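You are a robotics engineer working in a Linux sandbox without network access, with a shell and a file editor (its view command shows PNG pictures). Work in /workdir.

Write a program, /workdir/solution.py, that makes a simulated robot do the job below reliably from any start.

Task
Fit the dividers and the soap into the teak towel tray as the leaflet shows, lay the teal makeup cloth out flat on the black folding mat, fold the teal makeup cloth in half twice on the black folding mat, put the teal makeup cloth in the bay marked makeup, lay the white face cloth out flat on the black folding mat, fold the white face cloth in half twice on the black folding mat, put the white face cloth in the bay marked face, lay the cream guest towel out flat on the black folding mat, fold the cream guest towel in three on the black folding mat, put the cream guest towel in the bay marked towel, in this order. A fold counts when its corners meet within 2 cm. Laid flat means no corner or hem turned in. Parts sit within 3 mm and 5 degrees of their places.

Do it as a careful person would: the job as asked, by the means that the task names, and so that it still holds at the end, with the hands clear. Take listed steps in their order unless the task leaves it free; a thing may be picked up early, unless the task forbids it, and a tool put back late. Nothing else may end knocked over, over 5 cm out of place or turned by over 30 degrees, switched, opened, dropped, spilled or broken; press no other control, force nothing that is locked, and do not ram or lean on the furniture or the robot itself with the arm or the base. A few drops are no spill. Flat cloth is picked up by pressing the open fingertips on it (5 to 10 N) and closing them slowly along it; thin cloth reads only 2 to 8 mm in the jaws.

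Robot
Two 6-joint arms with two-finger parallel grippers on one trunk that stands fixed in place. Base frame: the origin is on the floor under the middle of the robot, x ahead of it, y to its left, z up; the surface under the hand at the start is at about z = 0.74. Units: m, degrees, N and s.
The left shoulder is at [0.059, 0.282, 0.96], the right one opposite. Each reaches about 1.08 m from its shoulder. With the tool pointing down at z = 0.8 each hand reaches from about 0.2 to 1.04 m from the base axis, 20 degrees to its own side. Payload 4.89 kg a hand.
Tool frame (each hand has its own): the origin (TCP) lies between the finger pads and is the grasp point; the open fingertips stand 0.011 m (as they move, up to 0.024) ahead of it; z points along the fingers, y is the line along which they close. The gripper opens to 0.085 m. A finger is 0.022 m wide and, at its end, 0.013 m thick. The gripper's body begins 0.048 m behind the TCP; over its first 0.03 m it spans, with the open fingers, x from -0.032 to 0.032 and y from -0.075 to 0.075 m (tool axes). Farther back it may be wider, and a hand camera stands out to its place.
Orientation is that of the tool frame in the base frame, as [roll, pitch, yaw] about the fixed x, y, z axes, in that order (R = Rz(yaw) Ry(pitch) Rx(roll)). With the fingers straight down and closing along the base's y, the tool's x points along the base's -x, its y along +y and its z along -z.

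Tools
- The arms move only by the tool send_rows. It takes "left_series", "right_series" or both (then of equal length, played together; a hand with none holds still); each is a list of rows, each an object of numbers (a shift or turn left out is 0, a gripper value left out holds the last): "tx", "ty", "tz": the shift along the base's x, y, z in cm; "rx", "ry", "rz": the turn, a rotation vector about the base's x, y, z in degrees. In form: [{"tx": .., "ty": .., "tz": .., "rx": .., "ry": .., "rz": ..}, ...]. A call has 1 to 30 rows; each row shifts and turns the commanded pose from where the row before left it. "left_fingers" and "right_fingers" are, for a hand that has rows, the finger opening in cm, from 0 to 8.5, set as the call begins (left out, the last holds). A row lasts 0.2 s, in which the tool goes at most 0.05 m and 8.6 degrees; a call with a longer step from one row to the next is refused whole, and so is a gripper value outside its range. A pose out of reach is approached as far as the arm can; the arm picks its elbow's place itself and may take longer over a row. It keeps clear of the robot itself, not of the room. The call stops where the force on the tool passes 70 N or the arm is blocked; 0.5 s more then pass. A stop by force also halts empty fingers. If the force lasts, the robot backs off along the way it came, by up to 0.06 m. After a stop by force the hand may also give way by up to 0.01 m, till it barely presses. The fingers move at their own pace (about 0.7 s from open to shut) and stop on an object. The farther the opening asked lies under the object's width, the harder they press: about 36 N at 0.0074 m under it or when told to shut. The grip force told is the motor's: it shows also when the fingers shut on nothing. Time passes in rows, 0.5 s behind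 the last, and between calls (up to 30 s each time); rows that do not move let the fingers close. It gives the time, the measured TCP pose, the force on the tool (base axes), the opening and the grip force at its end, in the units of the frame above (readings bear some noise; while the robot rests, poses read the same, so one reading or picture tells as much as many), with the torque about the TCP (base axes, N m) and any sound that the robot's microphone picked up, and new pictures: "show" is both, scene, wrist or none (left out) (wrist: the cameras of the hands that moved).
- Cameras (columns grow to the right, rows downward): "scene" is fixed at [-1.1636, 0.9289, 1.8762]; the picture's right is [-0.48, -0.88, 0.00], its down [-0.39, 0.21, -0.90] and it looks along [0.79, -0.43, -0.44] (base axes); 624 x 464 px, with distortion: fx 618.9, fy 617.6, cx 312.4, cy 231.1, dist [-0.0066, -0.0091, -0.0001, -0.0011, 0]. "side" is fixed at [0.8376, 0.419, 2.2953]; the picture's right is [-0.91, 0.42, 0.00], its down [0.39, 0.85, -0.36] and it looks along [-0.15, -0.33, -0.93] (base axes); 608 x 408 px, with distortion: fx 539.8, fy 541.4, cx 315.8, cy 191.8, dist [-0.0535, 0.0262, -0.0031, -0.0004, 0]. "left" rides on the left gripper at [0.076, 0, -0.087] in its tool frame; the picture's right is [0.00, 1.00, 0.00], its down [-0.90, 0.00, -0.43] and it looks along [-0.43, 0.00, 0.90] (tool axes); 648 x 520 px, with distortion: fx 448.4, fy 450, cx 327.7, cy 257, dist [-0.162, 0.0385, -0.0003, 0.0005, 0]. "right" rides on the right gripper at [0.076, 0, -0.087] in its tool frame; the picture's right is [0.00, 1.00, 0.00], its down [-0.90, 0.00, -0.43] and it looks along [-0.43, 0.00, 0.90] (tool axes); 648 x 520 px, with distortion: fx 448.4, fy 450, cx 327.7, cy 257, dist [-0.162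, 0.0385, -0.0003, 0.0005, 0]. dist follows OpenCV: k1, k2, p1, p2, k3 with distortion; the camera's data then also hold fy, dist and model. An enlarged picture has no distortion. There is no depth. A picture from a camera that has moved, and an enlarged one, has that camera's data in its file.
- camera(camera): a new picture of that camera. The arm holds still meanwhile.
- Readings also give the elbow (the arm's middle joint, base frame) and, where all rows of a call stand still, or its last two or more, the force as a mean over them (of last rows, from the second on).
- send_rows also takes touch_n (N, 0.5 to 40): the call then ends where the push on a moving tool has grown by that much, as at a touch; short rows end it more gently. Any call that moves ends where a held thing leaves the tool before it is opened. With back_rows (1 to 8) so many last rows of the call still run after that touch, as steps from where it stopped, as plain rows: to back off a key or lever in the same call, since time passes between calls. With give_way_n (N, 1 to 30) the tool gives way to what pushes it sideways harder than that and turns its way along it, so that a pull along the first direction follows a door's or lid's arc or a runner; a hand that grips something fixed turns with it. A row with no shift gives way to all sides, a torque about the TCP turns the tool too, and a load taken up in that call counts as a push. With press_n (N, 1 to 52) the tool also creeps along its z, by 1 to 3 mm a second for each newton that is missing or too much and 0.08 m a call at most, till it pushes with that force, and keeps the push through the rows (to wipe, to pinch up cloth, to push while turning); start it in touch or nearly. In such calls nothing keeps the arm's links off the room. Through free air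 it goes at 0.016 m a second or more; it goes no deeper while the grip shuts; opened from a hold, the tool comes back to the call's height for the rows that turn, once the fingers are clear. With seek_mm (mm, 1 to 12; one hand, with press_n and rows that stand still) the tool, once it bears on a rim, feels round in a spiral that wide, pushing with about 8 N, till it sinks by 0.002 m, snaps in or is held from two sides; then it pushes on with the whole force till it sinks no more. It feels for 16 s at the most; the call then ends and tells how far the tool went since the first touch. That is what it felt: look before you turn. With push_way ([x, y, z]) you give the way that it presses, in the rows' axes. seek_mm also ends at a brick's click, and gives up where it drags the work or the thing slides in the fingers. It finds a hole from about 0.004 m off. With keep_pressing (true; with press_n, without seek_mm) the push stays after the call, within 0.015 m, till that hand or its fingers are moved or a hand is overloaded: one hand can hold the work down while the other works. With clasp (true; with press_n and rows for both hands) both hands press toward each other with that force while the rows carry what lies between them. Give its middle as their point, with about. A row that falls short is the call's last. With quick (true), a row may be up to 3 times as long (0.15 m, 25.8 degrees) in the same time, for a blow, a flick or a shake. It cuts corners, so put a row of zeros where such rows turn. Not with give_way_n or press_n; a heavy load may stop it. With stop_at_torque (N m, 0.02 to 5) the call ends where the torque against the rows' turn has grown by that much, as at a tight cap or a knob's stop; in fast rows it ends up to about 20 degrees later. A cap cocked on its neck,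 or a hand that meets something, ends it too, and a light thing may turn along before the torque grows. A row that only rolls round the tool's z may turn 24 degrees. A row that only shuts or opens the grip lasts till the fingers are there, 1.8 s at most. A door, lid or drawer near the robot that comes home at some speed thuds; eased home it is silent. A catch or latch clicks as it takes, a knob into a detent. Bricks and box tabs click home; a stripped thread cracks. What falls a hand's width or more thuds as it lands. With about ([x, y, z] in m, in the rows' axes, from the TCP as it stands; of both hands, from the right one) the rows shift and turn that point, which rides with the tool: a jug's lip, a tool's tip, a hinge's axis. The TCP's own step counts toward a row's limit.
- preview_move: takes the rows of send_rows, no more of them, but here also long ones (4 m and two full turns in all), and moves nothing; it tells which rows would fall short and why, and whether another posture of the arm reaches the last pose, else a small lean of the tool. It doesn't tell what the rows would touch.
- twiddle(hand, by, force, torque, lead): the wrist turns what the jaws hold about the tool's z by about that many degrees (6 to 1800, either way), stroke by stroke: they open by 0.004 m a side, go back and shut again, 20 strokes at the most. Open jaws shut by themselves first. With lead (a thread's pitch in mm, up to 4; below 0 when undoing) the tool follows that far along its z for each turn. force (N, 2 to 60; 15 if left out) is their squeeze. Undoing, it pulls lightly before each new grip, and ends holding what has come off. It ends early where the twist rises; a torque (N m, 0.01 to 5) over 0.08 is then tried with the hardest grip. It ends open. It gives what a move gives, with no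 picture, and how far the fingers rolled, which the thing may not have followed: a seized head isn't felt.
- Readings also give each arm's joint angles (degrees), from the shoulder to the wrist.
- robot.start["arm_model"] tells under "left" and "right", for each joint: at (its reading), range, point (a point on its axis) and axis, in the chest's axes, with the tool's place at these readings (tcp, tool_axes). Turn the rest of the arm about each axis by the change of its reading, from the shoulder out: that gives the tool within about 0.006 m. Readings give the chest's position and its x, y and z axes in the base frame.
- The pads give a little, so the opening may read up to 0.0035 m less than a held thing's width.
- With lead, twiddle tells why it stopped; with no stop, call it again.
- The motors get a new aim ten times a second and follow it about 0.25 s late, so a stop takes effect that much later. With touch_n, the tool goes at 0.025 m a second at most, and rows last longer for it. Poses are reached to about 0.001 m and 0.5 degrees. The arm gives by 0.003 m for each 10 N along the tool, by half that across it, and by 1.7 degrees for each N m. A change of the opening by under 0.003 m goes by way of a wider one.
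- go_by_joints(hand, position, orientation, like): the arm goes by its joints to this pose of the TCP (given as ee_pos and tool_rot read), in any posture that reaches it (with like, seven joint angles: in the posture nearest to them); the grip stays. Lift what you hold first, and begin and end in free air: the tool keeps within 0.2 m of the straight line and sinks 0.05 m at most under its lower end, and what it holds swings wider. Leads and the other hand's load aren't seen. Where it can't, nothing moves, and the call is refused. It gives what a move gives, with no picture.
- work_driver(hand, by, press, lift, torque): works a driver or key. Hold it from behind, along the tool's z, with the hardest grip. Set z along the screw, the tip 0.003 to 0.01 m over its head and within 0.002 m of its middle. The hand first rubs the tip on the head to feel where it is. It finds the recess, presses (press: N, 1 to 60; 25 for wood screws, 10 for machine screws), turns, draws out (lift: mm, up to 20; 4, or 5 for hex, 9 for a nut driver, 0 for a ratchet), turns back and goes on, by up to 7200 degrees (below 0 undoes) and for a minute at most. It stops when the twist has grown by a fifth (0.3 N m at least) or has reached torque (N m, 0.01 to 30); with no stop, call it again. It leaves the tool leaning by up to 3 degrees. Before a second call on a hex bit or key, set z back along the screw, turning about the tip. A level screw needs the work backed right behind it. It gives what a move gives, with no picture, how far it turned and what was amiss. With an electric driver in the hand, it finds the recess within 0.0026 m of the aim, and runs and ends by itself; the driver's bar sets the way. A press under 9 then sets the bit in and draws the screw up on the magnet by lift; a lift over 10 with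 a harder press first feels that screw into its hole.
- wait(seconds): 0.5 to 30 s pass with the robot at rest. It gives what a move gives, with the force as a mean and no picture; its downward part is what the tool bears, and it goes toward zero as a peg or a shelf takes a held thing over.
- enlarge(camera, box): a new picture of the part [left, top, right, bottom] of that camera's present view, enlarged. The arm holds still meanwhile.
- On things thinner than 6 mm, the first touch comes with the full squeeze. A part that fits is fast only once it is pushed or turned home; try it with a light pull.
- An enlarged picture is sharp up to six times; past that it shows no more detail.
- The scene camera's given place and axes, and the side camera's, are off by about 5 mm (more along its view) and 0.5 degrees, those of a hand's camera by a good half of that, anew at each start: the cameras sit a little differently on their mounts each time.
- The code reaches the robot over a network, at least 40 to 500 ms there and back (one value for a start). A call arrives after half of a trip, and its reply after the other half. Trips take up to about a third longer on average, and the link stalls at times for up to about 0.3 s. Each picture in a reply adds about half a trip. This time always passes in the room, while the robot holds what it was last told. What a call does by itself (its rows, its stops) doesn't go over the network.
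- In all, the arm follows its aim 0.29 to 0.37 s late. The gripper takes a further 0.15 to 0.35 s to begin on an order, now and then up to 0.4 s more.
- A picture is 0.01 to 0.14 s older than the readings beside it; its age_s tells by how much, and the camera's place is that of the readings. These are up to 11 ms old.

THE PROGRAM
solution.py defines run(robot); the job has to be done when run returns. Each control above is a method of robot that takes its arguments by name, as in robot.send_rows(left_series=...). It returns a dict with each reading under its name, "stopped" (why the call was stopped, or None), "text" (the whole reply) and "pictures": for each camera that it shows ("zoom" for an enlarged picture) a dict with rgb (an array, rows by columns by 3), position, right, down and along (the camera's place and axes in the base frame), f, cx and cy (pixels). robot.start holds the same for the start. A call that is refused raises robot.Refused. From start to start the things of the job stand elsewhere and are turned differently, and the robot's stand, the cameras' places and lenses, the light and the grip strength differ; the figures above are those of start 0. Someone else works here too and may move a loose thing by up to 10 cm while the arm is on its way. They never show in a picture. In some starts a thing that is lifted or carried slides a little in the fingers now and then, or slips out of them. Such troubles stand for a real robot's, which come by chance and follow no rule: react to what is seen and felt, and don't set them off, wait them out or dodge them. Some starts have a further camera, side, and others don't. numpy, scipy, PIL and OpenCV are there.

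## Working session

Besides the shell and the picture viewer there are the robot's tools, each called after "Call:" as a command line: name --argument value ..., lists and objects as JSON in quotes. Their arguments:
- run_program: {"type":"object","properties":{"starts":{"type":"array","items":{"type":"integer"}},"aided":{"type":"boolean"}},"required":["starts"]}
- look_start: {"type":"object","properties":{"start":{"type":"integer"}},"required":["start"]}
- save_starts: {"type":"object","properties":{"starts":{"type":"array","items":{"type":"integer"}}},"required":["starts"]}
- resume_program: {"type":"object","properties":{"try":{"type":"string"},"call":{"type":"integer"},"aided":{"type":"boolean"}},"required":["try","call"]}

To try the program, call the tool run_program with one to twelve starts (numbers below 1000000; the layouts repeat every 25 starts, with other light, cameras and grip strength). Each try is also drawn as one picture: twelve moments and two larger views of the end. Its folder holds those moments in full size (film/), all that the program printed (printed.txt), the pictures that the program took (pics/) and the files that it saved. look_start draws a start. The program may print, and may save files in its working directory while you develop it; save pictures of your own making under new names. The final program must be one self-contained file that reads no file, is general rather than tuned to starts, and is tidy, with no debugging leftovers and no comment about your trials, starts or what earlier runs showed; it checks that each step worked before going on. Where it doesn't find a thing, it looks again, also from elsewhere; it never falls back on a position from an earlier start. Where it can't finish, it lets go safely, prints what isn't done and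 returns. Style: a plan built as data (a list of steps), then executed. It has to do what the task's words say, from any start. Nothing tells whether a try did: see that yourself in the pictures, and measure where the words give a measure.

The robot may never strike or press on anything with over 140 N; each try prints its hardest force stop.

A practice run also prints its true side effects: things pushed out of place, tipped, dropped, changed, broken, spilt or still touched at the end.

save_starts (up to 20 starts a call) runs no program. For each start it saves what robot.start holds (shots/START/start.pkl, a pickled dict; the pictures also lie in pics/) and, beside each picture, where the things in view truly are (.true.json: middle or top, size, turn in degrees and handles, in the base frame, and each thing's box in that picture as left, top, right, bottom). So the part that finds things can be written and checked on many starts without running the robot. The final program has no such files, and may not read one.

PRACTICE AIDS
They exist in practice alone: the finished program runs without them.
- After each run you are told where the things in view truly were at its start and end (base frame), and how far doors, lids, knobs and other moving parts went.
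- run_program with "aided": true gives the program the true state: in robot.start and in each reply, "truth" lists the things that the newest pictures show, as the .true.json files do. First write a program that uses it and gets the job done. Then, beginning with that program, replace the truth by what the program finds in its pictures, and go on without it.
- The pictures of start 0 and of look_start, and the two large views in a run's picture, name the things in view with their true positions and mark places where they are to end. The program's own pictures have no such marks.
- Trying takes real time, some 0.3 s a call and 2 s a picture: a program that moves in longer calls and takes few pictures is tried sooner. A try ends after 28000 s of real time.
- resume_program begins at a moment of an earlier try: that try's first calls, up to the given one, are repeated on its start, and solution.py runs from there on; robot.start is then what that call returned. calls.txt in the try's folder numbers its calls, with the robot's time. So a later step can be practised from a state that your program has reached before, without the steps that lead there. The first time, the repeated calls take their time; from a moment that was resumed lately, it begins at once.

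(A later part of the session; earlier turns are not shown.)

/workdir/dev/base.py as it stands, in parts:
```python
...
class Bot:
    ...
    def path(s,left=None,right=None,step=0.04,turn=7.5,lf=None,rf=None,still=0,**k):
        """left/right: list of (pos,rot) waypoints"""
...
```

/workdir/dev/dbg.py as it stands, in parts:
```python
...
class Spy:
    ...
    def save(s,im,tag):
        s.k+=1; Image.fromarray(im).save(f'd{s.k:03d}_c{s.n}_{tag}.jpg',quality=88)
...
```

Call:
run_program --starts '[0,1,2,3,4,6,7,9,14,17,18,19]' --aided true

```text
start 0: the program ran to its end; ended at 305 s after 120 calls; force stops 0; side effects: tw teal is still touched; picture: runs/016_start0/film.png
truly, at the start (base frame, m): long divider middle [0.901, -0.446, 0.767], turned -89.0 degrees; short divider middle [0.868, -0.424, 0.767], turned -89.0 degrees; green bath soap middle [0.828, -0.15, 0.755], turned 159.0 degrees; teal makeup cloth middle [0.508, 0.282, 0.755]; black folding mat top [0.595, -0.07, 0.743], turned -90.0 degrees; bay marked makeup top [0.729, -0.374, 0.746], turned -90.0 degrees; white face cloth middle [0.751, 0.317, 0.758]; bay marked face top [0.547, -0.374, 0.746], turned -90.0 degrees; cream guest towel middle [0.825, 0.059, 0.76]; bay marked towel top [0.669, -0.532, 0.746], turned -90.0 degrees; teak towel tray middle [0.638, -0.45, 0.766], turned -90.0 degrees; slotted beech block middle [0.885, -0.367, 0.75], turned -89.0 degrees; slotted beech block middle [0.887, -0.482, 0.75], turned -89.0 degrees
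truly, at the end (base frame, m): long divider middle [0.901, -0.446, 0.767], turned -89.0 degrees; short divider middle [0.868, -0.424, 0.767], turned -89.0 degrees; green bath soap middle [0.828, -0.15, 0.755], turned 159.0 degrees; teal makeup cloth middle [0.686, -0.069, 0.802]; black folding mat top [0.595, -0.07, 0.743], turned -90.0 degrees; bay marked makeup top [0.729, -0.374, 0.746], turned -90.0 degrees; white face cloth middle [0.751, 0.317, 0.758]; bay marked face top [0.547, -0.374, 0.746], turned -90.0 degrees; cream guest towel middle [0.825, 0.059, 0.76]; bay marked towel top [0.669, -0.532, 0.746], turned -90.0 degrees; slotted beech block middle [0.885, -0.367, 0.75], turned -89.0 degrees; teak towel tray middle [0.638, -0.45, 0.766], turned -90.0 degrees; slotted beech block middle [0.887, -0.482, 0.75], turned -89.0 degrees
EXC Trouble('stopped in row 11 (left hand): the held thing left the tool; the commanded pose is now the measured one')

start 1: the program ran to its end; ended at 402 s after 197 calls; force stops 0; side effects: none; picture: runs/016_start1/film.png
truly, at the start (base frame, m): long divider middle [0.947, -0.036, 0.767], turned -84.0 degrees; short divider middle [0.912, -0.017, 0.767], turned -84.0 degrees; green bath soap middle [0.877, 0.241, 0.755], turned 9.0 degrees; teal makeup cloth middle [0.594, 0.628, 0.759]; black folding mat top [0.645, 0.28, 0.743], turned -90.0 degrees; white face cloth middle [0.841, 0.695, 0.757]; cream guest towel middle [0.88, 0.415, 0.762]; bay marked towel top [0.719, -0.182, 0.746], turned -90.0 degrees
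truly, at the end (base frame, m): long divider middle [0.947, -0.036, 0.767], turned -84.0 degrees; short divider middle [0.912, -0.017, 0.767], turned -84.0 degrees; green bath soap middle [0.877, 0.241, 0.755], turned 9.0 degrees; teal makeup cloth middle [0.594, 0.628, 0.759]; black folding mat top [0.645, 0.28, 0.743], turned -90.0 degrees; bay marked makeup top [0.779, -0.024, 0.746], turned -90.0 degrees; white face cloth middle [0.645, 0.269, 0.748]; bay marked face top [0.597, -0.024, 0.746], turned -90.0 degrees; cream guest towel middle [0.885, 0.412, 0.761]; bay marked towel top [0.719, -0.182, 0.746], turned -90.0 degrees; teak towel tray middle [0.688, -0.1, 0.766], turned -90.0 degrees; slotted beech block middle [0.924, 0.042, 0.75], turned -84.0 degrees
E_w2.5 F_w0.0 M_w8.2 N_w2.4

start 2: the program ran to its end; ended at 305 s after 125 calls; force stops 0; side effects: none; picture: runs/016_start2/film.png
truly, at the start (base frame, m): long divider middle [0.968, -0.569, 0.767], turned -79.0 degrees; short divider middle [0.932, -0.554, 0.767], turned -79.0 degrees; green bath soap middle [0.867, -0.261, 0.755], turned -63.0 degrees; teal makeup cloth middle [0.553, 0.125, 0.761]; black folding mat top [0.645, -0.22, 0.743], turned -90.0 degrees; bay marked makeup top [0.779, -0.524, 0.746], turned -90.0 degrees; white face cloth middle [0.806, 0.23, 0.758]; bay marked face top [0.597, -0.524, 0.746], turned -90.0 degrees; cream guest towel middle [0.932, -0.119, 0.759]; bay marked towel top [0.719, -0.682, 0.746], turned -90.0 degrees; teak towel tray middle [0.688, -0.6, 0.766], turned -90.0 degrees; slotted beech block middle [0.938, -0.494, 0.75], turned -79.0 degrees
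truly, at the end (base frame, m): long divider middle [0.968, -0.569, 0.767], turned -79.0 degrees; short divider middle [0.932, -0.554, 0.767], turned -79.0 degrees; green bath soap middle [0.867, -0.261, 0.755], turned -63.0 degrees; teal makeup cloth middle [0.553, 0.125, 0.761]; black folding mat top [0.645, -0.22, 0.743], turned -90.0 degrees; bay marked makeup top [0.779, -0.524, 0.746], turned -90.0 degrees; white face cloth middle [0.806, 0.23, 0.758]; bay marked face top [0.597, -0.524, 0.746], turned -90.0 degrees; cream guest towel middle [0.707, -0.218, 0.752]; bay marked towel top [0.719, -0.682, 0.746], turned -90.0 degrees; teak towel tray middle [0.688, -0.6, 0.766], turned -90.0 degrees; slotted beech block middle [0.938, -0.494, 0.75], turned -79.0 degrees
EXC Trouble('the pinch is empty')

start 3: the program ran to its end; ended at 419 s after 185 calls; force stops 0; side effects: none; picture: runs/016_start3/film.png
truly, at the start (base frame, m): long divider middle [0.898, -0.253, 0.767], turned -85.0 degrees; short divider middle [0.864, -0.234, 0.767], turned -85.0 degrees; green bath soap middle [0.834, -0.032, 0.755], turned 99.0 degrees; teal makeup cloth middle [0.535, 0.361, 0.762]; black folding mat top [0.595, 0.03, 0.743], turned -90.0 degrees; bay marked makeup top [0.729, -0.274, 0.746], turned -90.0 degrees; white face cloth middle [0.764, 0.385, 0.759]; bay marked face top [0.547, -0.274, 0.746], turned -90.0 degrees; cream guest towel middle [0.896, 0.097, 0.763]; bay marked towel top [0.669, -0.432, 0.746], turned -90.0 degrees
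truly, at the end (base frame, m): long divider middle [0.898, -0.253, 0.767], turned -85.0 degrees; short divider middle [0.864, -0.234, 0.767], turned -85.0 degrees; green bath soap middle [0.834, -0.032, 0.755], turned 99.0 degrees; teal makeup cloth middle [0.612, 0.031, 0.751]; black folding mat top [0.595, 0.03, 0.743], turned -90.0 degrees; bay marked makeup top [0.729, -0.274, 0.746], turned -90.0 degrees; white face cloth middle [0.764, 0.385, 0.759]; bay marked face top [0.547, -0.274, 0.746], turned -90.0 degrees; cream guest towel middle [0.896, 0.097, 0.763]; bay marked towel top [0.669, -0.432, 0.746], turned -90.0 degrees; teak towel tray middle [0.638, -0.35, 0.766], turned -90.0 degrees; slotted beech block middle [0.877, -0.175, 0.75], turned -85.0 degrees
B_w2.3 C_w3.3 D_w3.4 E_w2.8

start 4: the program ran to its end; ended at 433 s after 180 calls; force stops 0; side effects: none; picture: runs/016_start4/film.png
truly, at the start (base frame, m): long divider middle [0.959, -0.332, 0.767], turned -95.0 degrees; short divider middle [0.928, -0.307, 0.767], turned -95.0 degrees; green bath soap middle [0.916, -0.094, 0.755], turned -21.0 degrees; teal makeup cloth middle [0.65, 0.279, 0.76]; black folding mat top [0.645, -0.07, 0.743], turned -90.0 degrees; bay marked makeup top [0.779, -0.374, 0.746], turned -90.0 degrees; white face cloth middle [0.827, 0.335, 0.757]; bay marked face top [0.597, -0.374, 0.746], turned -90.0 degrees; cream guest towel middle [0.924, 0.012, 0.763]; bay marked towel top [0.719, -0.532, 0.746], turned -90.0 degrees
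truly, at the end (base frame, m): long divider middle [0.959, -0.332, 0.767], turned -95.0 degrees; short divider middle [0.928, -0.307, 0.767], turned -95.0 degrees; green bath soap middle [0.916, -0.094, 0.755], turned -21.0 degrees; teal makeup cloth middle [0.651, 0.279, 0.759]; black folding mat top [0.645, -0.07, 0.743], turned -90.0 degrees; bay marked makeup top [0.779, -0.374, 0.746], turned -90.0 degrees; white face cloth middle [0.653, -0.074, 0.749]; bay marked face top [0.597, -0.374, 0.746], turned -90.0 degrees; cream guest towel middle [0.924, 0.012, 0.763]; bay marked towel top [0.719, -0.532, 0.746], turned -90.0 degrees; slotted beech block middle [0.951, -0.251, 0.75], turned -95.0 degrees
F_w1.2 M_w4.0 N_w2.6 H_w2.6

start 6: the program ran to its end; ended at 429 s after 182 calls; force stops 0; side effects: none; picture: runs/016_start6/film.png
truly, at the start (base frame, m): long divider middle [0.944, -0.377, 0.767], turned -94.0 degrees; short divider middle [0.913, -0.352, 0.767], turned -94.0 degrees; green bath soap middle [0.877, -0.075, 0.755], turned -100.0 degrees; teal makeup cloth middle [0.617, 0.408, 0.761]; black folding mat top [0.645, 0.03, 0.743], turned -90.0 degrees; bay marked makeup top [0.779, -0.274, 0.746], turned -90.0 degrees; white face cloth middle [0.805, 0.369, 0.759]; bay marked face top [0.597, -0.274, 0.746], turned -90.0 degrees; cream guest towel middle [0.955, 0.13, 0.76]; bay marked towel top [0.719, -0.432, 0.746], turned -90.0 degrees; teak towel tray middle [0.688, -0.35, 0.766], turned -90.0 degrees
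truly, at the end (base frame, m): long divider middle [0.944, -0.377, 0.767], turned -94.0 degrees; short divider middle [0.913, -0.352, 0.767], turned -94.0 degrees; green bath soap middle [0.877, -0.075, 0.755], turned -100.0 degrees; teal makeup cloth middle [0.617, 0.408, 0.761]; black folding mat top [0.645, 0.03, 0.743], turned -90.0 degrees; bay marked makeup top [0.779, -0.274, 0.746], turned -90.0 degrees; white face cloth middle [0.805, 0.369, 0.759]; bay marked face top [0.597, -0.274, 0.746], turned -90.0 degrees; cream guest towel middle [0.664, 0.02, 0.749]; bay marked towel top [0.719, -0.432, 0.746], turned -90.0 degrees; teak towel tray middle [0.688, -0.35, 0.766], turned -90.0 degrees
O_w9.9 Q_w2.6 A_w2.3 B_w2.3

start 7: the program ran to its end; ended at 430 s after 171 calls; force stops 0; side effects: none; picture: runs/016_start7/film.png
truly, at the start (base frame, m): long divider middle [0.872, -0.356, 0.767], turned -84.0 degrees; short divider middle [0.837, -0.337, 0.767], turned -84.0 degrees; green bath soap middle [0.826, -0.032, 0.755], turned 64.0 degrees; teal makeup cloth middle [0.482, 0.301, 0.762]; black folding mat top [0.545, -0.02, 0.743], turned -90.0 degrees; bay marked makeup top [0.679, -0.324, 0.746], turned -90.0 degrees; white face cloth middle [0.743, 0.357, 0.757]; bay marked face top [0.497, -0.324, 0.746], turned -90.0 degrees; cream guest towel middle [0.834, 0.099, 0.758]; bay marked towel top [0.619, -0.482, 0.746], turned -90.0 degrees; teak towel tray middle [0.588, -0.4, 0.766], turned -90.0 degrees; slotted beech block middle [0.849, -0.278, 0.75], turned -84.0 degrees; slotted beech block middle [0.861, -0.392, 0.75], turned -84.0 degrees; leaflet middle [1.02, -0.419, 0.873], turned -90.0 degrees
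truly, at the end (base frame, m): long divider middle [0.872, -0.356, 0.767], turned -84.0 degrees; short divider middle [0.837, -0.337, 0.767], turned -84.0 degrees; green bath soap middle [0.826, -0.032, 0.755], turned 64.0 degrees; teal makeup cloth middle [0.56, -0.032, 0.755]; black folding mat top [0.545, -0.02, 0.743], turned -90.0 degrees; bay marked makeup top [0.679, -0.324, 0.746], turned -90.0 degrees; white face cloth middle [0.743, 0.357, 0.757]; bay marked face top [0.497, -0.324, 0.746], turned -90.0 degrees; cream guest towel middle [0.834, 0.099, 0.758]
C_w3.0 D_w4.1 E_w1.9 F_w3.1

start 9: the program ran to its end; ended at 403 s after 182 calls; force stops 0; side effects: none; picture: runs/016_start9/film.png
truly, at the start (base frame, m): long divider middle [0.945, -0.203, 0.767], turned -88.0 degrees; short divider middle [0.911, -0.181, 0.767], turned -88.0 degrees; green bath soap middle [0.923, 0.038, 0.755], turned 105.0 degrees; teal makeup cloth middle [0.593, 0.381, 0.763]; black folding mat top [0.645, 0.08, 0.743], turned -90.0 degrees; bay marked makeup top [0.779, -0.224, 0.746], turned -90.0 degrees; white face cloth middle [0.789, 0.493, 0.757]; bay marked face top [0.597, -0.224, 0.746], turned -90.0 degrees; cream guest towel middle [0.902, 0.222, 0.757]; bay marked towel top [0.719, -0.382, 0.746], turned -90.0 degrees; teak towel tray middle [0.688, -0.3, 0.766], turned -90.0 degrees; slotted beech block middle [0.931, -0.238, 0.75], turned -88.0 degrees; slotted beech block middle [0.927, -0.123, 0.75], turned -88.0 degrees
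truly, at the end (base frame, m): long divider middle [0.945, -0.203, 0.767], turned -88.0 degrees; short divider middle [0.911, -0.181, 0.767], turned -88.0 degrees; green bath soap middle [0.923, 0.038, 0.755], turned 105.0 degrees; teal makeup cloth middle [0.593, 0.381, 0.763]; black folding mat top [0.645, 0.08, 0.743], turned -90.0 degrees; bay marked makeup top [0.779, -0.224, 0.746], turned -90.0 degrees; white face cloth middle [0.663, 0.088, 0.753]; bay marked face top [0.597, -0.224, 0.746], turned -90.0 degrees; cream guest towel middle [0.902, 0.222, 0.757]; bay marked towel top [0.719, -0.382, 0.746], turned -90.0 degrees; teak towel tray middle [0.688, -0.3, 0.766], turned -90.0 degrees; slotted beech block middle [0.927, -0.123, 0.75], turned -88.0 degrees
M_w3.2 N_w3.4 H_w3.5 O_w3.0

start 14: the program ran to its end; ended at 387 s after 169 calls; force stops 0; side effects: none; picture: runs/016_start14/film.png
truly, at the start (base frame, m): long divider middle [0.989, -0.509, 0.767], turned -89.0 degrees; short divider middle [0.955, -0.488, 0.767], turned -89.0 degrees; green bath soap middle [0.936, -0.248, 0.755], turned -87.0 degrees; teal makeup cloth middle [0.655, 0.215, 0.758]; black folding mat top [0.695, -0.17, 0.743], turned -90.0 degrees; bay marked makeup top [0.829, -0.474, 0.746], turned -90.0 degrees; white face cloth middle [0.864, 0.162, 0.758]; bay marked face top [0.647, -0.474, 0.746], turned -90.0 degrees; cream guest towel middle [0.955, -0.108, 0.759]; bay marked towel top [0.769, -0.632, 0.746], turned -90.0 degrees
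truly, at the end (base frame, m): long divider middle [0.989, -0.509, 0.767], turned -89.0 degrees; short divider middle [0.955, -0.488, 0.767], turned -89.0 degrees; green bath soap middle [0.936, -0.248, 0.755], turned -87.0 degrees; teal makeup cloth middle [0.655, 0.215, 0.758]; black folding mat top [0.695, -0.17, 0.743], turned -90.0 degrees; bay marked makeup top [0.829, -0.474, 0.746], turned -90.0 degrees; white face cloth middle [0.864, 0.162, 0.758]; bay marked face top [0.647, -0.474, 0.746], turned -90.0 degrees; cream guest towel middle [0.744, -0.185, 0.752]; bay marked towel top [0.769, -0.632, 0.746], turned -90.0 degrees
Q_w9.1 A_w2.0 B_w3.6 C_w2.5

start 17: the program ran to its end; ended at 406 s after 180 calls; force stops 0; side effects: none; picture: runs/016_start17/film.png
truly, at the start (base frame, m): long divider middle [0.844, -0.338, 0.767], turned -86.0 degrees; short divider middle [0.81, -0.318, 0.767], turned -86.0 degrees; green bath soap middle [0.823, -0.032, 0.755], turned -80.0 degrees; teal makeup cloth middle [0.517, 0.366, 0.759]; bay marked makeup top [0.679, -0.274, 0.746], turned -90.0 degrees; white face cloth middle [0.718, 0.449, 0.758]; bay marked face top [0.497, -0.274, 0.746], turned -90.0 degrees; cream guest towel middle [0.82, 0.156, 0.763]; bay marked towel top [0.619, -0.432, 0.746], turned -90.0 degrees; teak towel tray middle [0.588, -0.35, 0.766], turned -90.0 degrees
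truly, at the end (base frame, m): long divider middle [0.844, -0.338, 0.767], turned -86.0 degrees; short divider middle [0.81, -0.318, 0.767], turned -86.0 degrees; green bath soap middle [0.823, -0.032, 0.755], turned -80.0 degrees; teal makeup cloth middle [0.552, 0.032, 0.749]; black folding mat top [0.545, 0.03, 0.743], turned -90.0 degrees; bay marked makeup top [0.679, -0.274, 0.746], turned -90.0 degrees; white face cloth middle [0.718, 0.449, 0.758]; bay marked face top [0.497, -0.274, 0.746], turned -90.0 degrees; cream guest towel middle [0.82, 0.156, 0.763]; bay marked towel top [0.619, -0.432, 0.746], turned -90.0 degrees; teak towel tray middle [0.588, -0.35, 0.766], turned -90.0 degrees
D_w4.0 E_w4.0 F_w2.5 M_w5.7

start 18: the program ran to its end; ended at 416 s after 206 calls; force stops 0; side effects: none; picture: runs/016_start18/film.png
truly, at the start (base frame, m): long divider middle [0.899, -0.33, 0.767], turned -90.0 degrees; short divider middle [0.866, -0.308, 0.767], turned -90.0 degrees; green bath soap middle [0.86, -0.012, 0.755], turned 43.0 degrees; teal makeup cloth middle [0.563, 0.379, 0.761]; black folding mat top [0.595, 0.03, 0.743], turned -90.0 degrees; bay marked makeup top [0.729, -0.274, 0.746], turned -90.0 degrees; white face cloth middle [0.792, 0.466, 0.756]; bay marked face top [0.547, -0.274, 0.746], turned -90.0 degrees; cream guest towel middle [0.9, 0.167, 0.763]; bay marked towel top [0.669, -0.432, 0.746], turned -90.0 degrees; teak towel tray middle [0.638, -0.35, 0.766], turned -90.0 degrees
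truly, at the end (base frame, m): long divider middle [0.899, -0.33, 0.767], turned -90.0 degrees; short divider middle [0.866, -0.308, 0.767], turned -90.0 degrees; green bath soap middle [0.86, -0.012, 0.755], turned 43.0 degrees; teal makeup cloth middle [0.563, 0.379, 0.761]; black folding mat top [0.595, 0.03, 0.743], turned -90.0 degrees; bay marked makeup top [0.729, -0.274, 0.746], turned -90.0 degrees; white face cloth middle [0.622, 0.042, 0.752]; bay marked face top [0.547, -0.274, 0.746], turned -90.0 degrees; cream guest towel middle [0.9, 0.167, 0.763]; bay marked towel top [0.669, -0.432, 0.746], turned -90.0 degrees; teak towel tray middle [0.638, -0.35, 0.766], turned -90.0 degrees
N_w3.2 H_w3.2 O_w2.5 Q_w3.1

start 19: the program ran to its end; ended at 408 s after 190 calls; force stops 0; side effects: none; picture: runs/016_start19/film.png
truly, at the start (base frame, m): long divider middle [0.961, -0.215, 0.767], turned -88.0 degrees; short divider middle [0.927, -0.194, 0.767], turned -88.0 degrees; green bath soap middle [0.855, 0.039, 0.755], turned -180.0 degrees; teal makeup cloth middle [0.587, 0.401, 0.761]; black folding mat top [0.645, 0.08, 0.743], turned -90.0 degrees; bay marked makeup top [0.779, -0.224, 0.746], turned -90.0 degrees; white face cloth middle [0.83, 0.45, 0.757]; bay marked face top [0.597, -0.224, 0.746], turned -90.0 degrees; cream guest towel middle [0.924, 0.197, 0.764]; bay marked towel top [0.719, -0.382, 0.746], turned -90.0 degrees
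truly, at the end (base frame, m): long divider middle [0.961, -0.215, 0.767], turned -88.0 degrees; short divider middle [0.927, -0.194, 0.767], turned -88.0 degrees; green bath soap middle [0.855, 0.039, 0.755], turned -180.0 degrees; teal makeup cloth middle [0.587, 0.401, 0.761]; black folding mat top [0.645, 0.08, 0.743], turned -90.0 degrees; bay marked makeup top [0.779, -0.224, 0.746], turned -90.0 degrees; white face cloth middle [0.83, 0.45, 0.757]; bay marked face top [0.597, -0.224, 0.746], turned -90.0 degrees; cream guest towel middle [0.672, 0.08, 0.752]; bay marked towel top [0.719, -0.382, 0.746], turned -90.0 degrees; teak towel tray middle [0.688, -0.3, 0.766], turned -90.0 degrees; slotted beech block middle [0.944, -0.136, 0.75], turned -88.0 degrees
A_w2.1 B_w1.4 C_w2.4 D_w4.4
```

```bash
cd /workdir; cat > tools/crop.py <<'E'
import sys,glob,os,re
from PIL import Image, ImageDraw
# crop.py RUNPREFIX regex scale cols x0 y0 x1 y1 [starts...]: cropped pictures, packed (ROWS=1: a row per start)
pre,rx,sc,mc=sys.argv[1],sys.argv[2],float(sys.argv[3]),int(sys.argv[4]); box=tuple(map(int,sys.argv[5:9])); st=sys.argv[9:]
S=lambda d:d.split('start')[-1].split('_')[0]
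ds=[d for d in sorted(glob.glob(f'/workdir/runs/{pre}_*'),key=lambda d:int(S(d))) if not st or S(d) in st]
rows=[[(d,f) for f in sorted(glob.glob(d+'/d*.jpg')) if re.search(rx,os.path.basename(f))] for d in ds]
if not os.environ.get('ROWS'): rows=[sum(rows,[])]
rows=[r[i:i+mc] for r in rows for i in range(0,len(r),mc)]
w,h=int((box[2]-box[0])*sc),int((box[3]-box[1])*sc)
W=Image.new('RGB',(w*max(map(len,rows)),h*len(rows)))
for r,row in enumerate(rows):
    for i,(d,f) in enumerate(row):
        m=Image.open(f).convert('RGB').crop(box).resize((w,h),Image.LANCZOS); b=os.path.basename(f)[:-4].split('_')
        ImageDraw.Draw(m).text((3,3),f"s{S(d)} {int(b[0][1:])} "+'_'.join(b[2:]),fill=(255,255,0)); W.paste(m,(i*w,r*h))
W.save(os.environ.get('OUT','/workdir/v/a.png')); print(W.size)
E
ROWS=1 python tools/crop.py 016 '_(v|drag|part|stretch|fail|g[0-9].*|fold)\.jpg' 0.32 14 140 50 620 430
```

```text
(2142, 1452)
```

View /workdir/v/a.png

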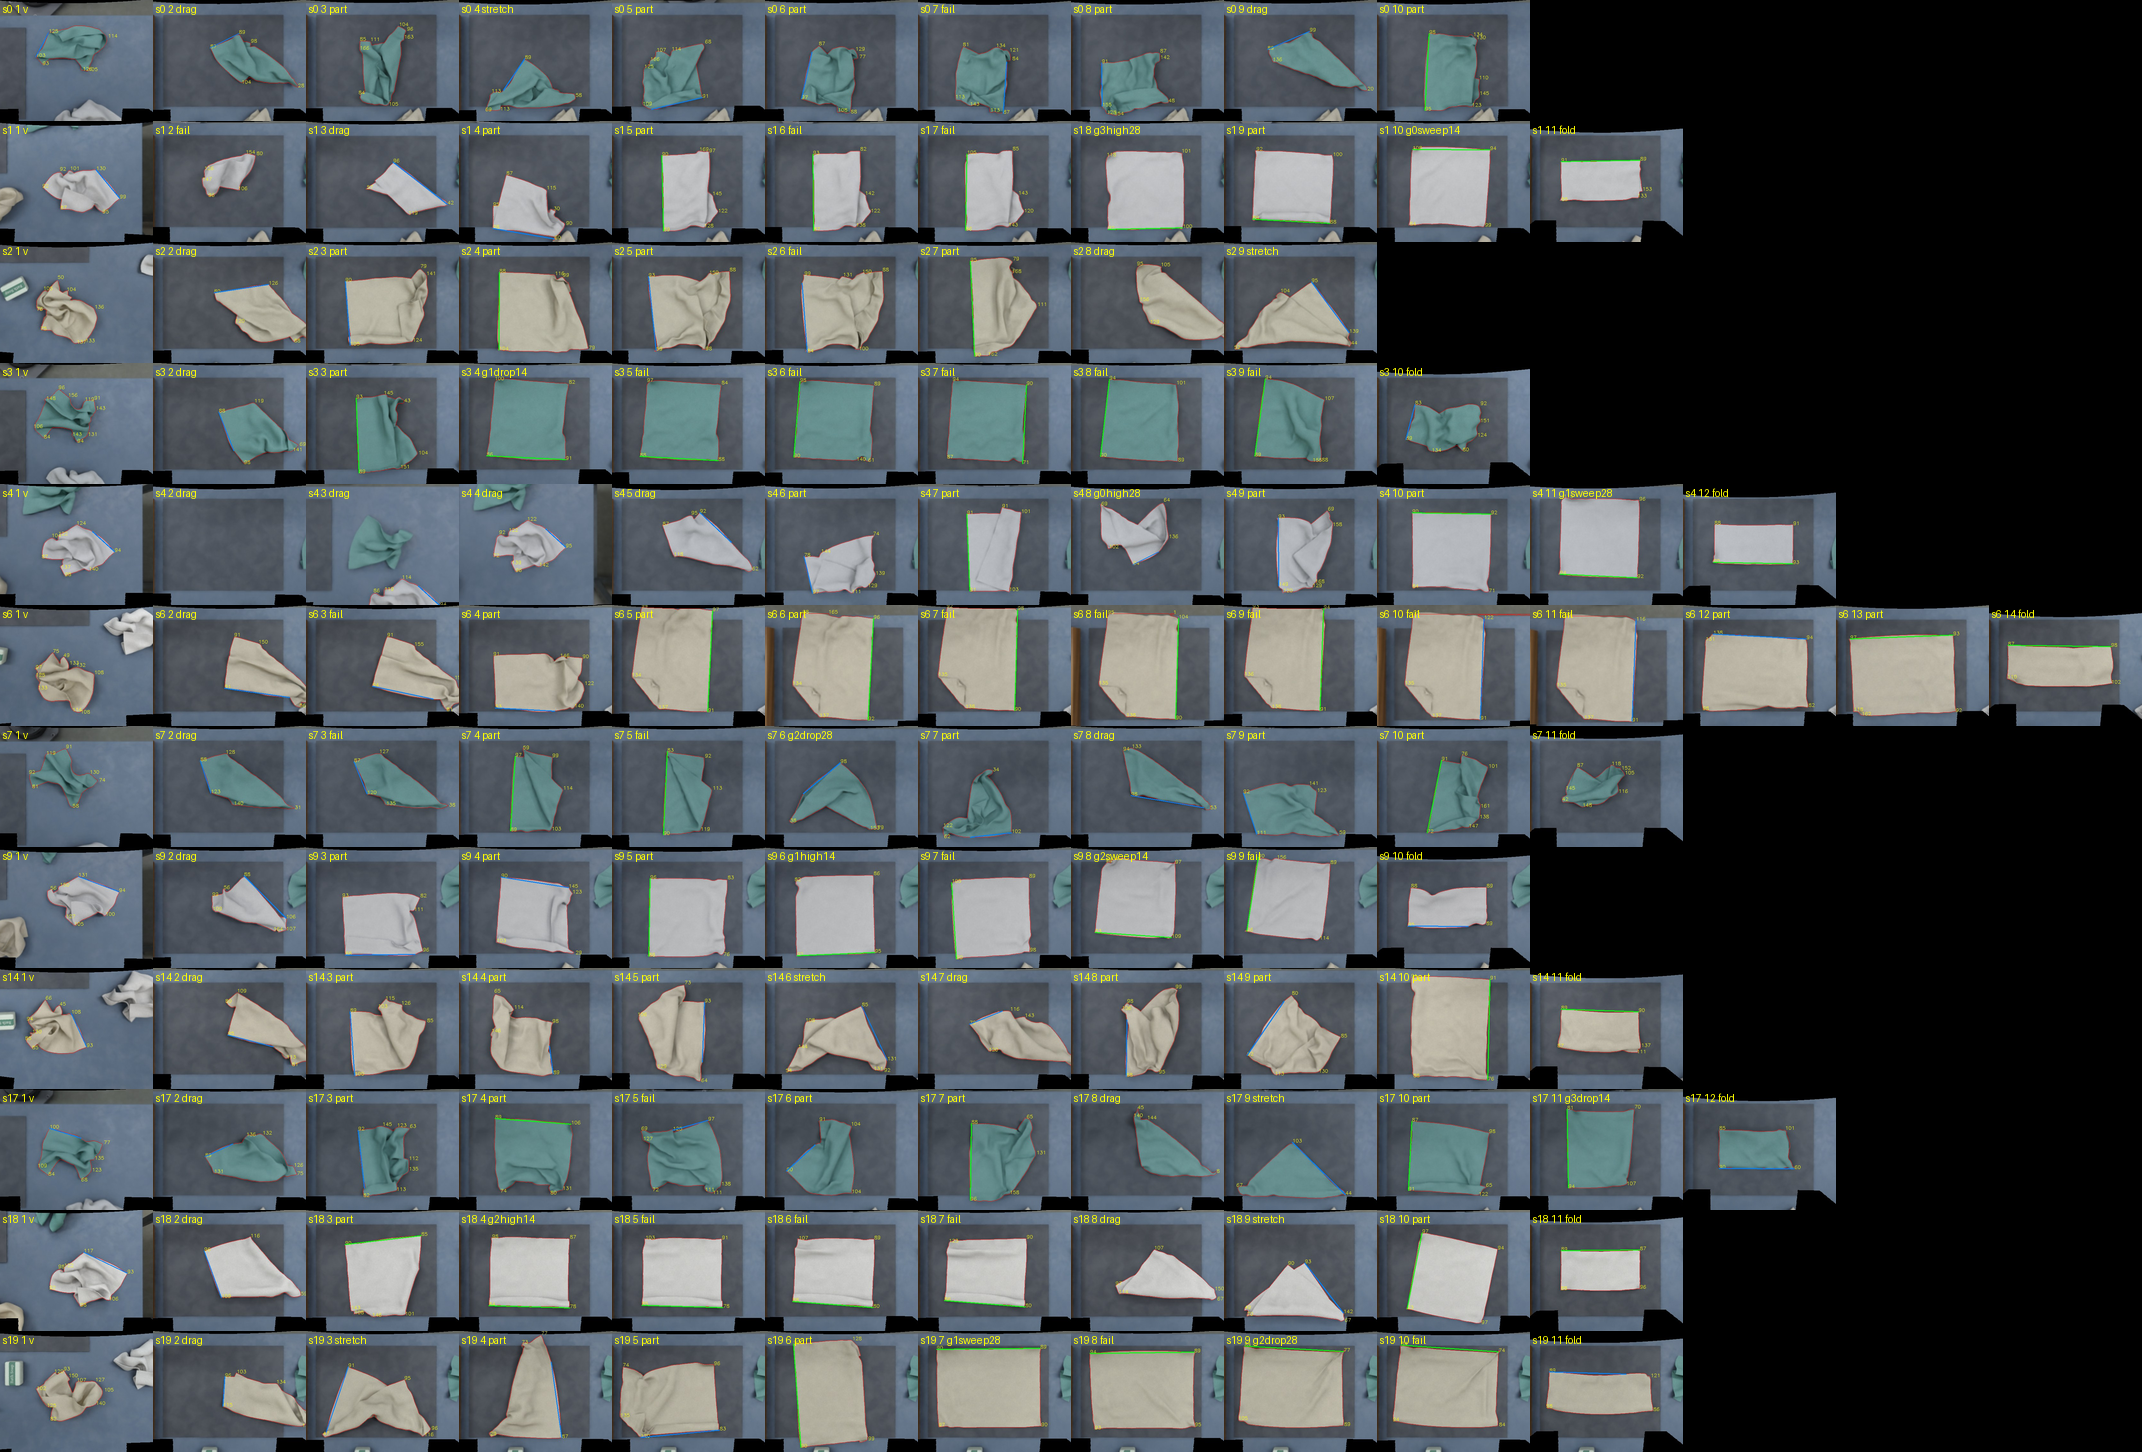

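```bash
cd /workdir; cat > /tmp/q.py <<'E'
import glob,re,collections,numpy as np
R=collections.defaultdict(list)
for f in sorted(glob.glob('/workdir/runs/016*/log.txt')):
    key=None; first=False; s=f.split('start')[1].split('/')[0]
    for l in open(f):
        if l.startswith('# spread'):
            V=eval(l[l.rindex('{'):]); key=(V['w'],V['depth'],V['tilt']); first=True
        elif l.startswith('# drag_out'): key='drag'; first=True
        elif l.startswith('# STATE'): key='fold'; first=True
        elif l.startswith('# pinched'):
            for h,w,g,lean in eval(l[l.index('['):]): R[(key,first)].append(f"{w*1000:.1f}{h[0]}"+(f'/{lean}' if lean>2 else ''))
            first=False
for k in sorted(R,key=str): print(k,' '.join(sorted(R[k])))
E
python /tmp/q.py; grep -h '^# TROUBLE' runs/016*/log.txt | cut -c1-90 | sed 's/row [0-9]*//' | sort | uniq -c; grep -c 'no route' runs/016*/log.txt | tr '\n' ' '
```

```text
('drag', False) 2.0l 2.4l
('drag', True) 0.1l 1.2l 1.4l 1.8l 1.8l 2.0l 2.1l 2.1l 2.2l 2.4l 2.5l 2.9l 3.1l 3.2l 4.7l/25 4.8l 4.8l 5.7l 6.5l/18 6.8l
('fold', False) 0.0l 0.2r 2.1l 2.3r 2.4l 2.5l 2.8l 3.9r
('fold', True) 0.0l 0.0l 0.0l 0.0l 0.0r 0.0r 0.1l 0.2r 2.1l 2.2l 2.4r 2.5r 2.5r 2.5r 2.6r 2.8r 2.8r 2.9r 3.4l 6.2l 6.4r/4 7.1l 7.6l 8.0l
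((0.022, 0.009, 2), False) 0.0l 0.0l 0.0r 0.0r/16 0.1r 0.1r 0.2l/12 0.2r 0.2r/20 0.3l 0.5l 1.5r/4 1.8r/16
((0.022, 0.009, 2), True) 0.0l 0.0l/12 0.0r 0.0r/16 0.0r/16 0.0r/4 0.1l 0.1r 0.1r 0.2r 0.3r/20 0.6l 0.9l 1.6l 1.7l 2.1r 2.1r/8 2.2l/24 2.3l/20 2.6l 2.6l/20 6.7l 7.0r 7.0r/4
((0.026, 0.019, 0), False) 0.2l 0.2l 0.2r 0.3r 0.3r 0.5r 0.7l/4 1.2l/4 2.1l 3.0l 3.2l/8 3.6r/8 8.1l 8.4r
((0.026, 0.019, 0), True) 0.0l 0.0l 0.0l 0.0l 0.0l/4 0.0l/4 0.0r 0.0r 0.0r 0.0r 0.2l 0.7l/8 0.9r 1.2r/8 1.6r/8 1.7r/4 2.0l 2.3l 2.3r 3.4l 5.3l 5.7r/4 7.8r/4 7.9r
((0.032, 0.012, 1.5), False) 2.7r/4
((0.032, 0.012, 1.5), True) 0.0r/4 1.7l 2.1l 2.2l 2.5l 2.5r 2.5r/4 2.6r
((0.032, 0.014, 0), False) 1.6l
((0.032, 0.014, 0), True) 0.2l 2.2r 2.4l 2.5r/4
((0.032, 0.018, 0), False) 0.0r/4 0.2l/8 1.9r/8 2.0r/12 2.6l 2.6r/4 2.6r/8 2.8l/8 2.9r 4.0r
((0.032, 0.018, 0), True) 0.0l 0.0l/8 0.0r 0.0r/12 0.0r/4 0.0r/8 0.0r/8 0.1r/4 0.2l/8 0.2r 1.5l/8 1.7l 1.8l 1.8r/4 1.9r 10.5l/4 12.2l 2.0r/8 2.0r/8 2.1l 2.1l/12 2.1r 2.1r/12 2.1r/4 2.2l 2.2r/8 2.3l 2.3r 2.3r/16 2.4l 2.4l/8 2.4r 2.4r/12 2.4r/4 2.5r 2.5r/12 2.5r/4 2.5r/4 2.6l 2.6l/4 2.6l/4 2.6r/8 2.7l/8 2.8l 2.8l/4 2.8l/8 2.8l/8 2.8r/12 3.0l 3.0l 3.0r/16 3.0r/4 3.1r/8 3.2r/4 3.2r/4 3.3l/8 3.3r 3.4l/12 3.5r/8 3.6l/12 3.7l 3.7l 3.7r 3.7r/16 3.9l/4 4.0l 4.0r 4.2r/12 4.3l 4.3l/4 4.3r/20 4.4l/4 4.7l/4 4.8l/12 4.8r/4 5.0l 5.1r 5.3l 5.3r/4 5.6l 5.8l/12 6.1r/8 6.4l/4 6.4l/4 6.5l 6.9l/4 7.1l 7.2r/12 7.3l 7.3r 7.5r/12 7.6r 8.3l 8.6r/4
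((0.04, 0, 0), True) 1.5l 1.8r 11.0l 2.2r 2.3r 2.4l 2.4r 2.4r 2.9l 2.9l 3.7r 8.1l
      2 # TROUBLE an arm fell short of its aim
      1 # TROUBLE stopped in  (left hand): the held thing left the tool; the commanded pose 
      3 # TROUBLE stopped in  (left hand): the held thing left the tool; the commanded pose i
     18 # TROUBLE the pinch is empty
runs/016_start0/log.txt:0 runs/016_start1/log.txt:2 runs/016_start14/log.txt:4 runs/016_start17/log.txt:0 runs/016_start18/log.txt:0 runs/016_start19/log.txt:0 runs/016_start2/log.txt:5 runs/016_start3/log.txt:0 runs/016_start4/log.txt:0 runs/016_start6/log.txt:0 runs/016_start7/log.txt:0 runs/016_start9/log.txt:0 
```

```bash
cd /workdir; python tools/crop.py 016 '_S[A-Z]_w' 0.5 10 120 20 520 380 1 4 6 14 17 18 19 9
```

```text
(2000, 720)
```

View /workdir/v/a.png

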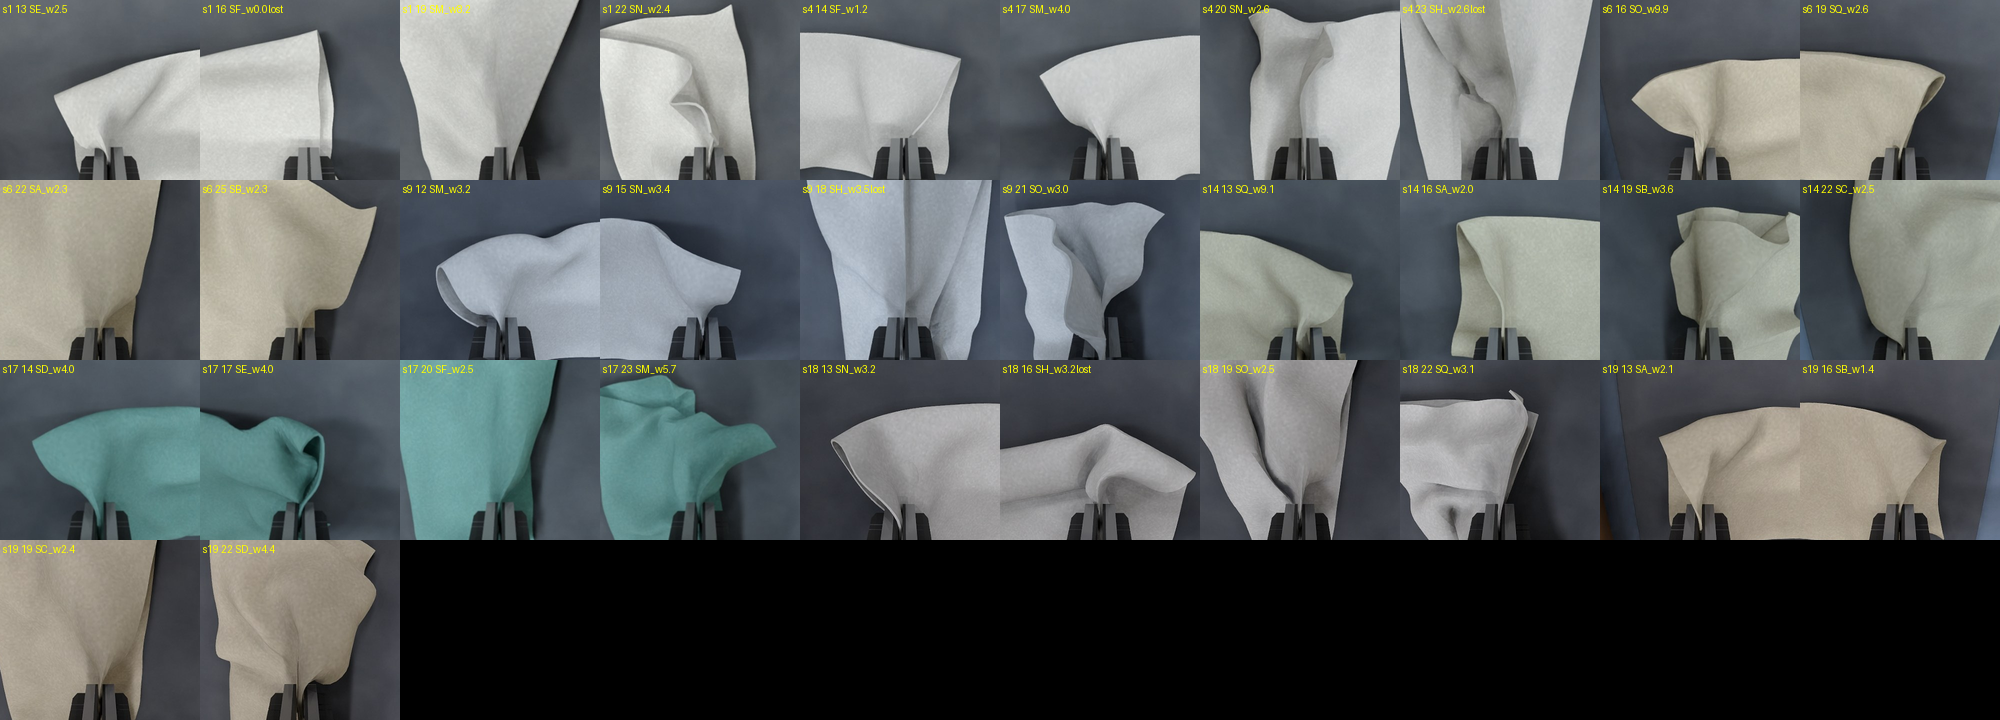

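```bash
cd /workdir; python tools/crop.py 016 '_O[MDNE]_w' 0.75 6 130 40 530 300; cp v/a.png v/b.png; grep -A12 'PROBE M' runs/016_start4/log.txt | cut -c1-170; grep -A6 'PROBE D' runs/016_start17/log.txt | cut -c1-170
```

```text
(1800, 585)
# PROBE M [ 0.645 -0.174]
136 t=349.8 (3) 6 {'right_fingers': 4.0} L [0.6175,0.2731,0.8902] [-180,34,90] F[0.3,0.3,0.5] w0.0199 g0.0 R [0.6441,-0.1772,0.8261] [178,0,-180] F[0.2,-0.6,-0.7] w0.0405
137 t=351.4 (1) 3  R [0.6456,-0.1751,0.7744] [177,0,-180] F[-0.3,0.3,-0.2] w0.0405 g0.0 
138 t=353.3 (5) 5 {'press_n': 7} R [0.646,-0.1741,0.7663] [178,0,-180] F[-3.2,-0.5,10.8] w0.0405 g0.6 
# torque [-0.23, 0.05, 0.03]
139 t=354.9 (7) 3 {'right_fingers': 3.0, 'press_n': 7} R [0.6461,-0.1705,0.7674] [178,0,-180] F[-1.6,-4.1,6.9] w0.0293 g1.2 
140 t=356.5 (8) 3 {'right_fingers': 2.0, 'press_n': 7} R [0.646,-0.1647,0.7681] [178,0,180] F[-1.1,-1.4,8.0] w0.0194 g0.1 
141 t=358.1 (7) 3 {'right_fingers': 1.0, 'press_n': 7} R [0.6461,-0.16,0.7685] [178,0,180] F[0.1,-3.0,7.7] w0.0113 g8.9 
142 t=360.9 (15) 4 {'right_fingers': 0, 'press_n': 7} R [0.6462,-0.159,0.7685] [177,0,-180] F[-1.2,-0.5,7.7] w0.004 g39.1 
143 t=362.1 (9) 1 {'right_fingers': 0} R [0.6462,-0.159,0.7685] [177,0,-180] F[-1.1,-0.1,6.0] w0.004 g39.1 
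144 t=363.8 (10) 4  R [0.6456,-0.1447,0.8158] [177,0,-180] F[-0.4,-0.7,-0.2] w0.004 g39.0 
145 camera {'camera': 'left'}
146 camera {'camera': 'right'}
# PROBE D [ 0.545 -0.051]
126 t=329.1 (3) 6 {'left_fingers': 6.0} L [0.5437,-0.0488,0.8287] [178,0,-180] F[-0.4,-0.1,-0.1] w0.0604 g0.0 R [0.5155,-0.3123,0.891] [180,35,-90] F[-1.0,0.1,-0.4] w0.02
127 t=330.4 (2) 3  L [0.5474,-0.0542,0.7719] [178,0,180] F[-0.2,0.0,0.2] w0.0604 g0.1 
128 t=332.1 (5) 5 {'press_n': 7} L [0.5473,-0.0541,0.7626] [178,0,-180] F[0.9,-1.3,8.5] w0.0608 g1.4 
# torque [-0.03, 0.02, -0.02]
129 t=338.5 (23) 4 {'left_fingers': 0, 'press_n': 7} L [0.5478,-0.0532,0.7687] [178,0,-180] F[0.2,3.5,6.6] w0.004 g10.1 
130 t=339.4 (3) 1 {'left_fingers': 0} L [0.5478,-0.0532,0.7687] [178,0,-180] F[-0.3,4.7,7.1] w0.004 g9.7 
```

View /workdir/v/b.png

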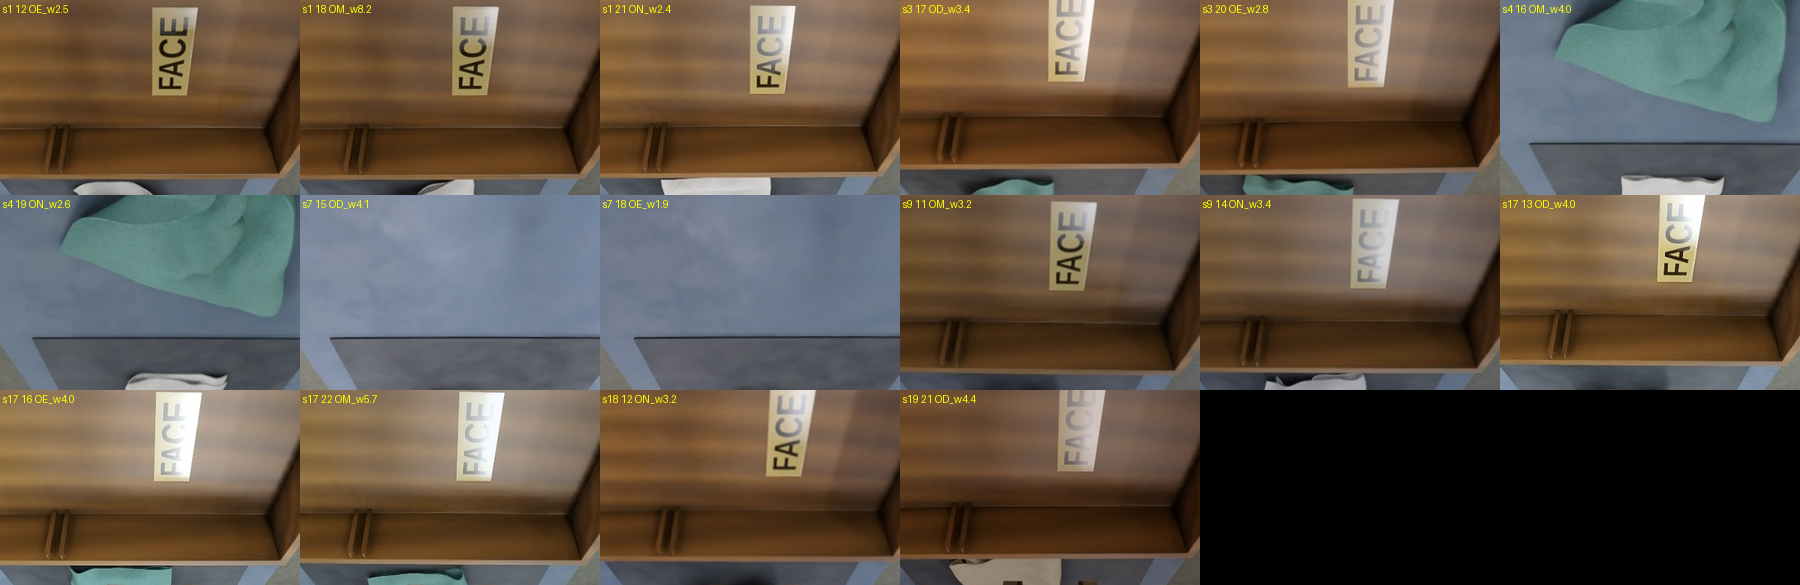

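```bash
cd /workdir; python tools/crop.py 016 '_O[MDNE]_w' 1.0 6 180 270 480 480
```

```text
(1800, 630)
```

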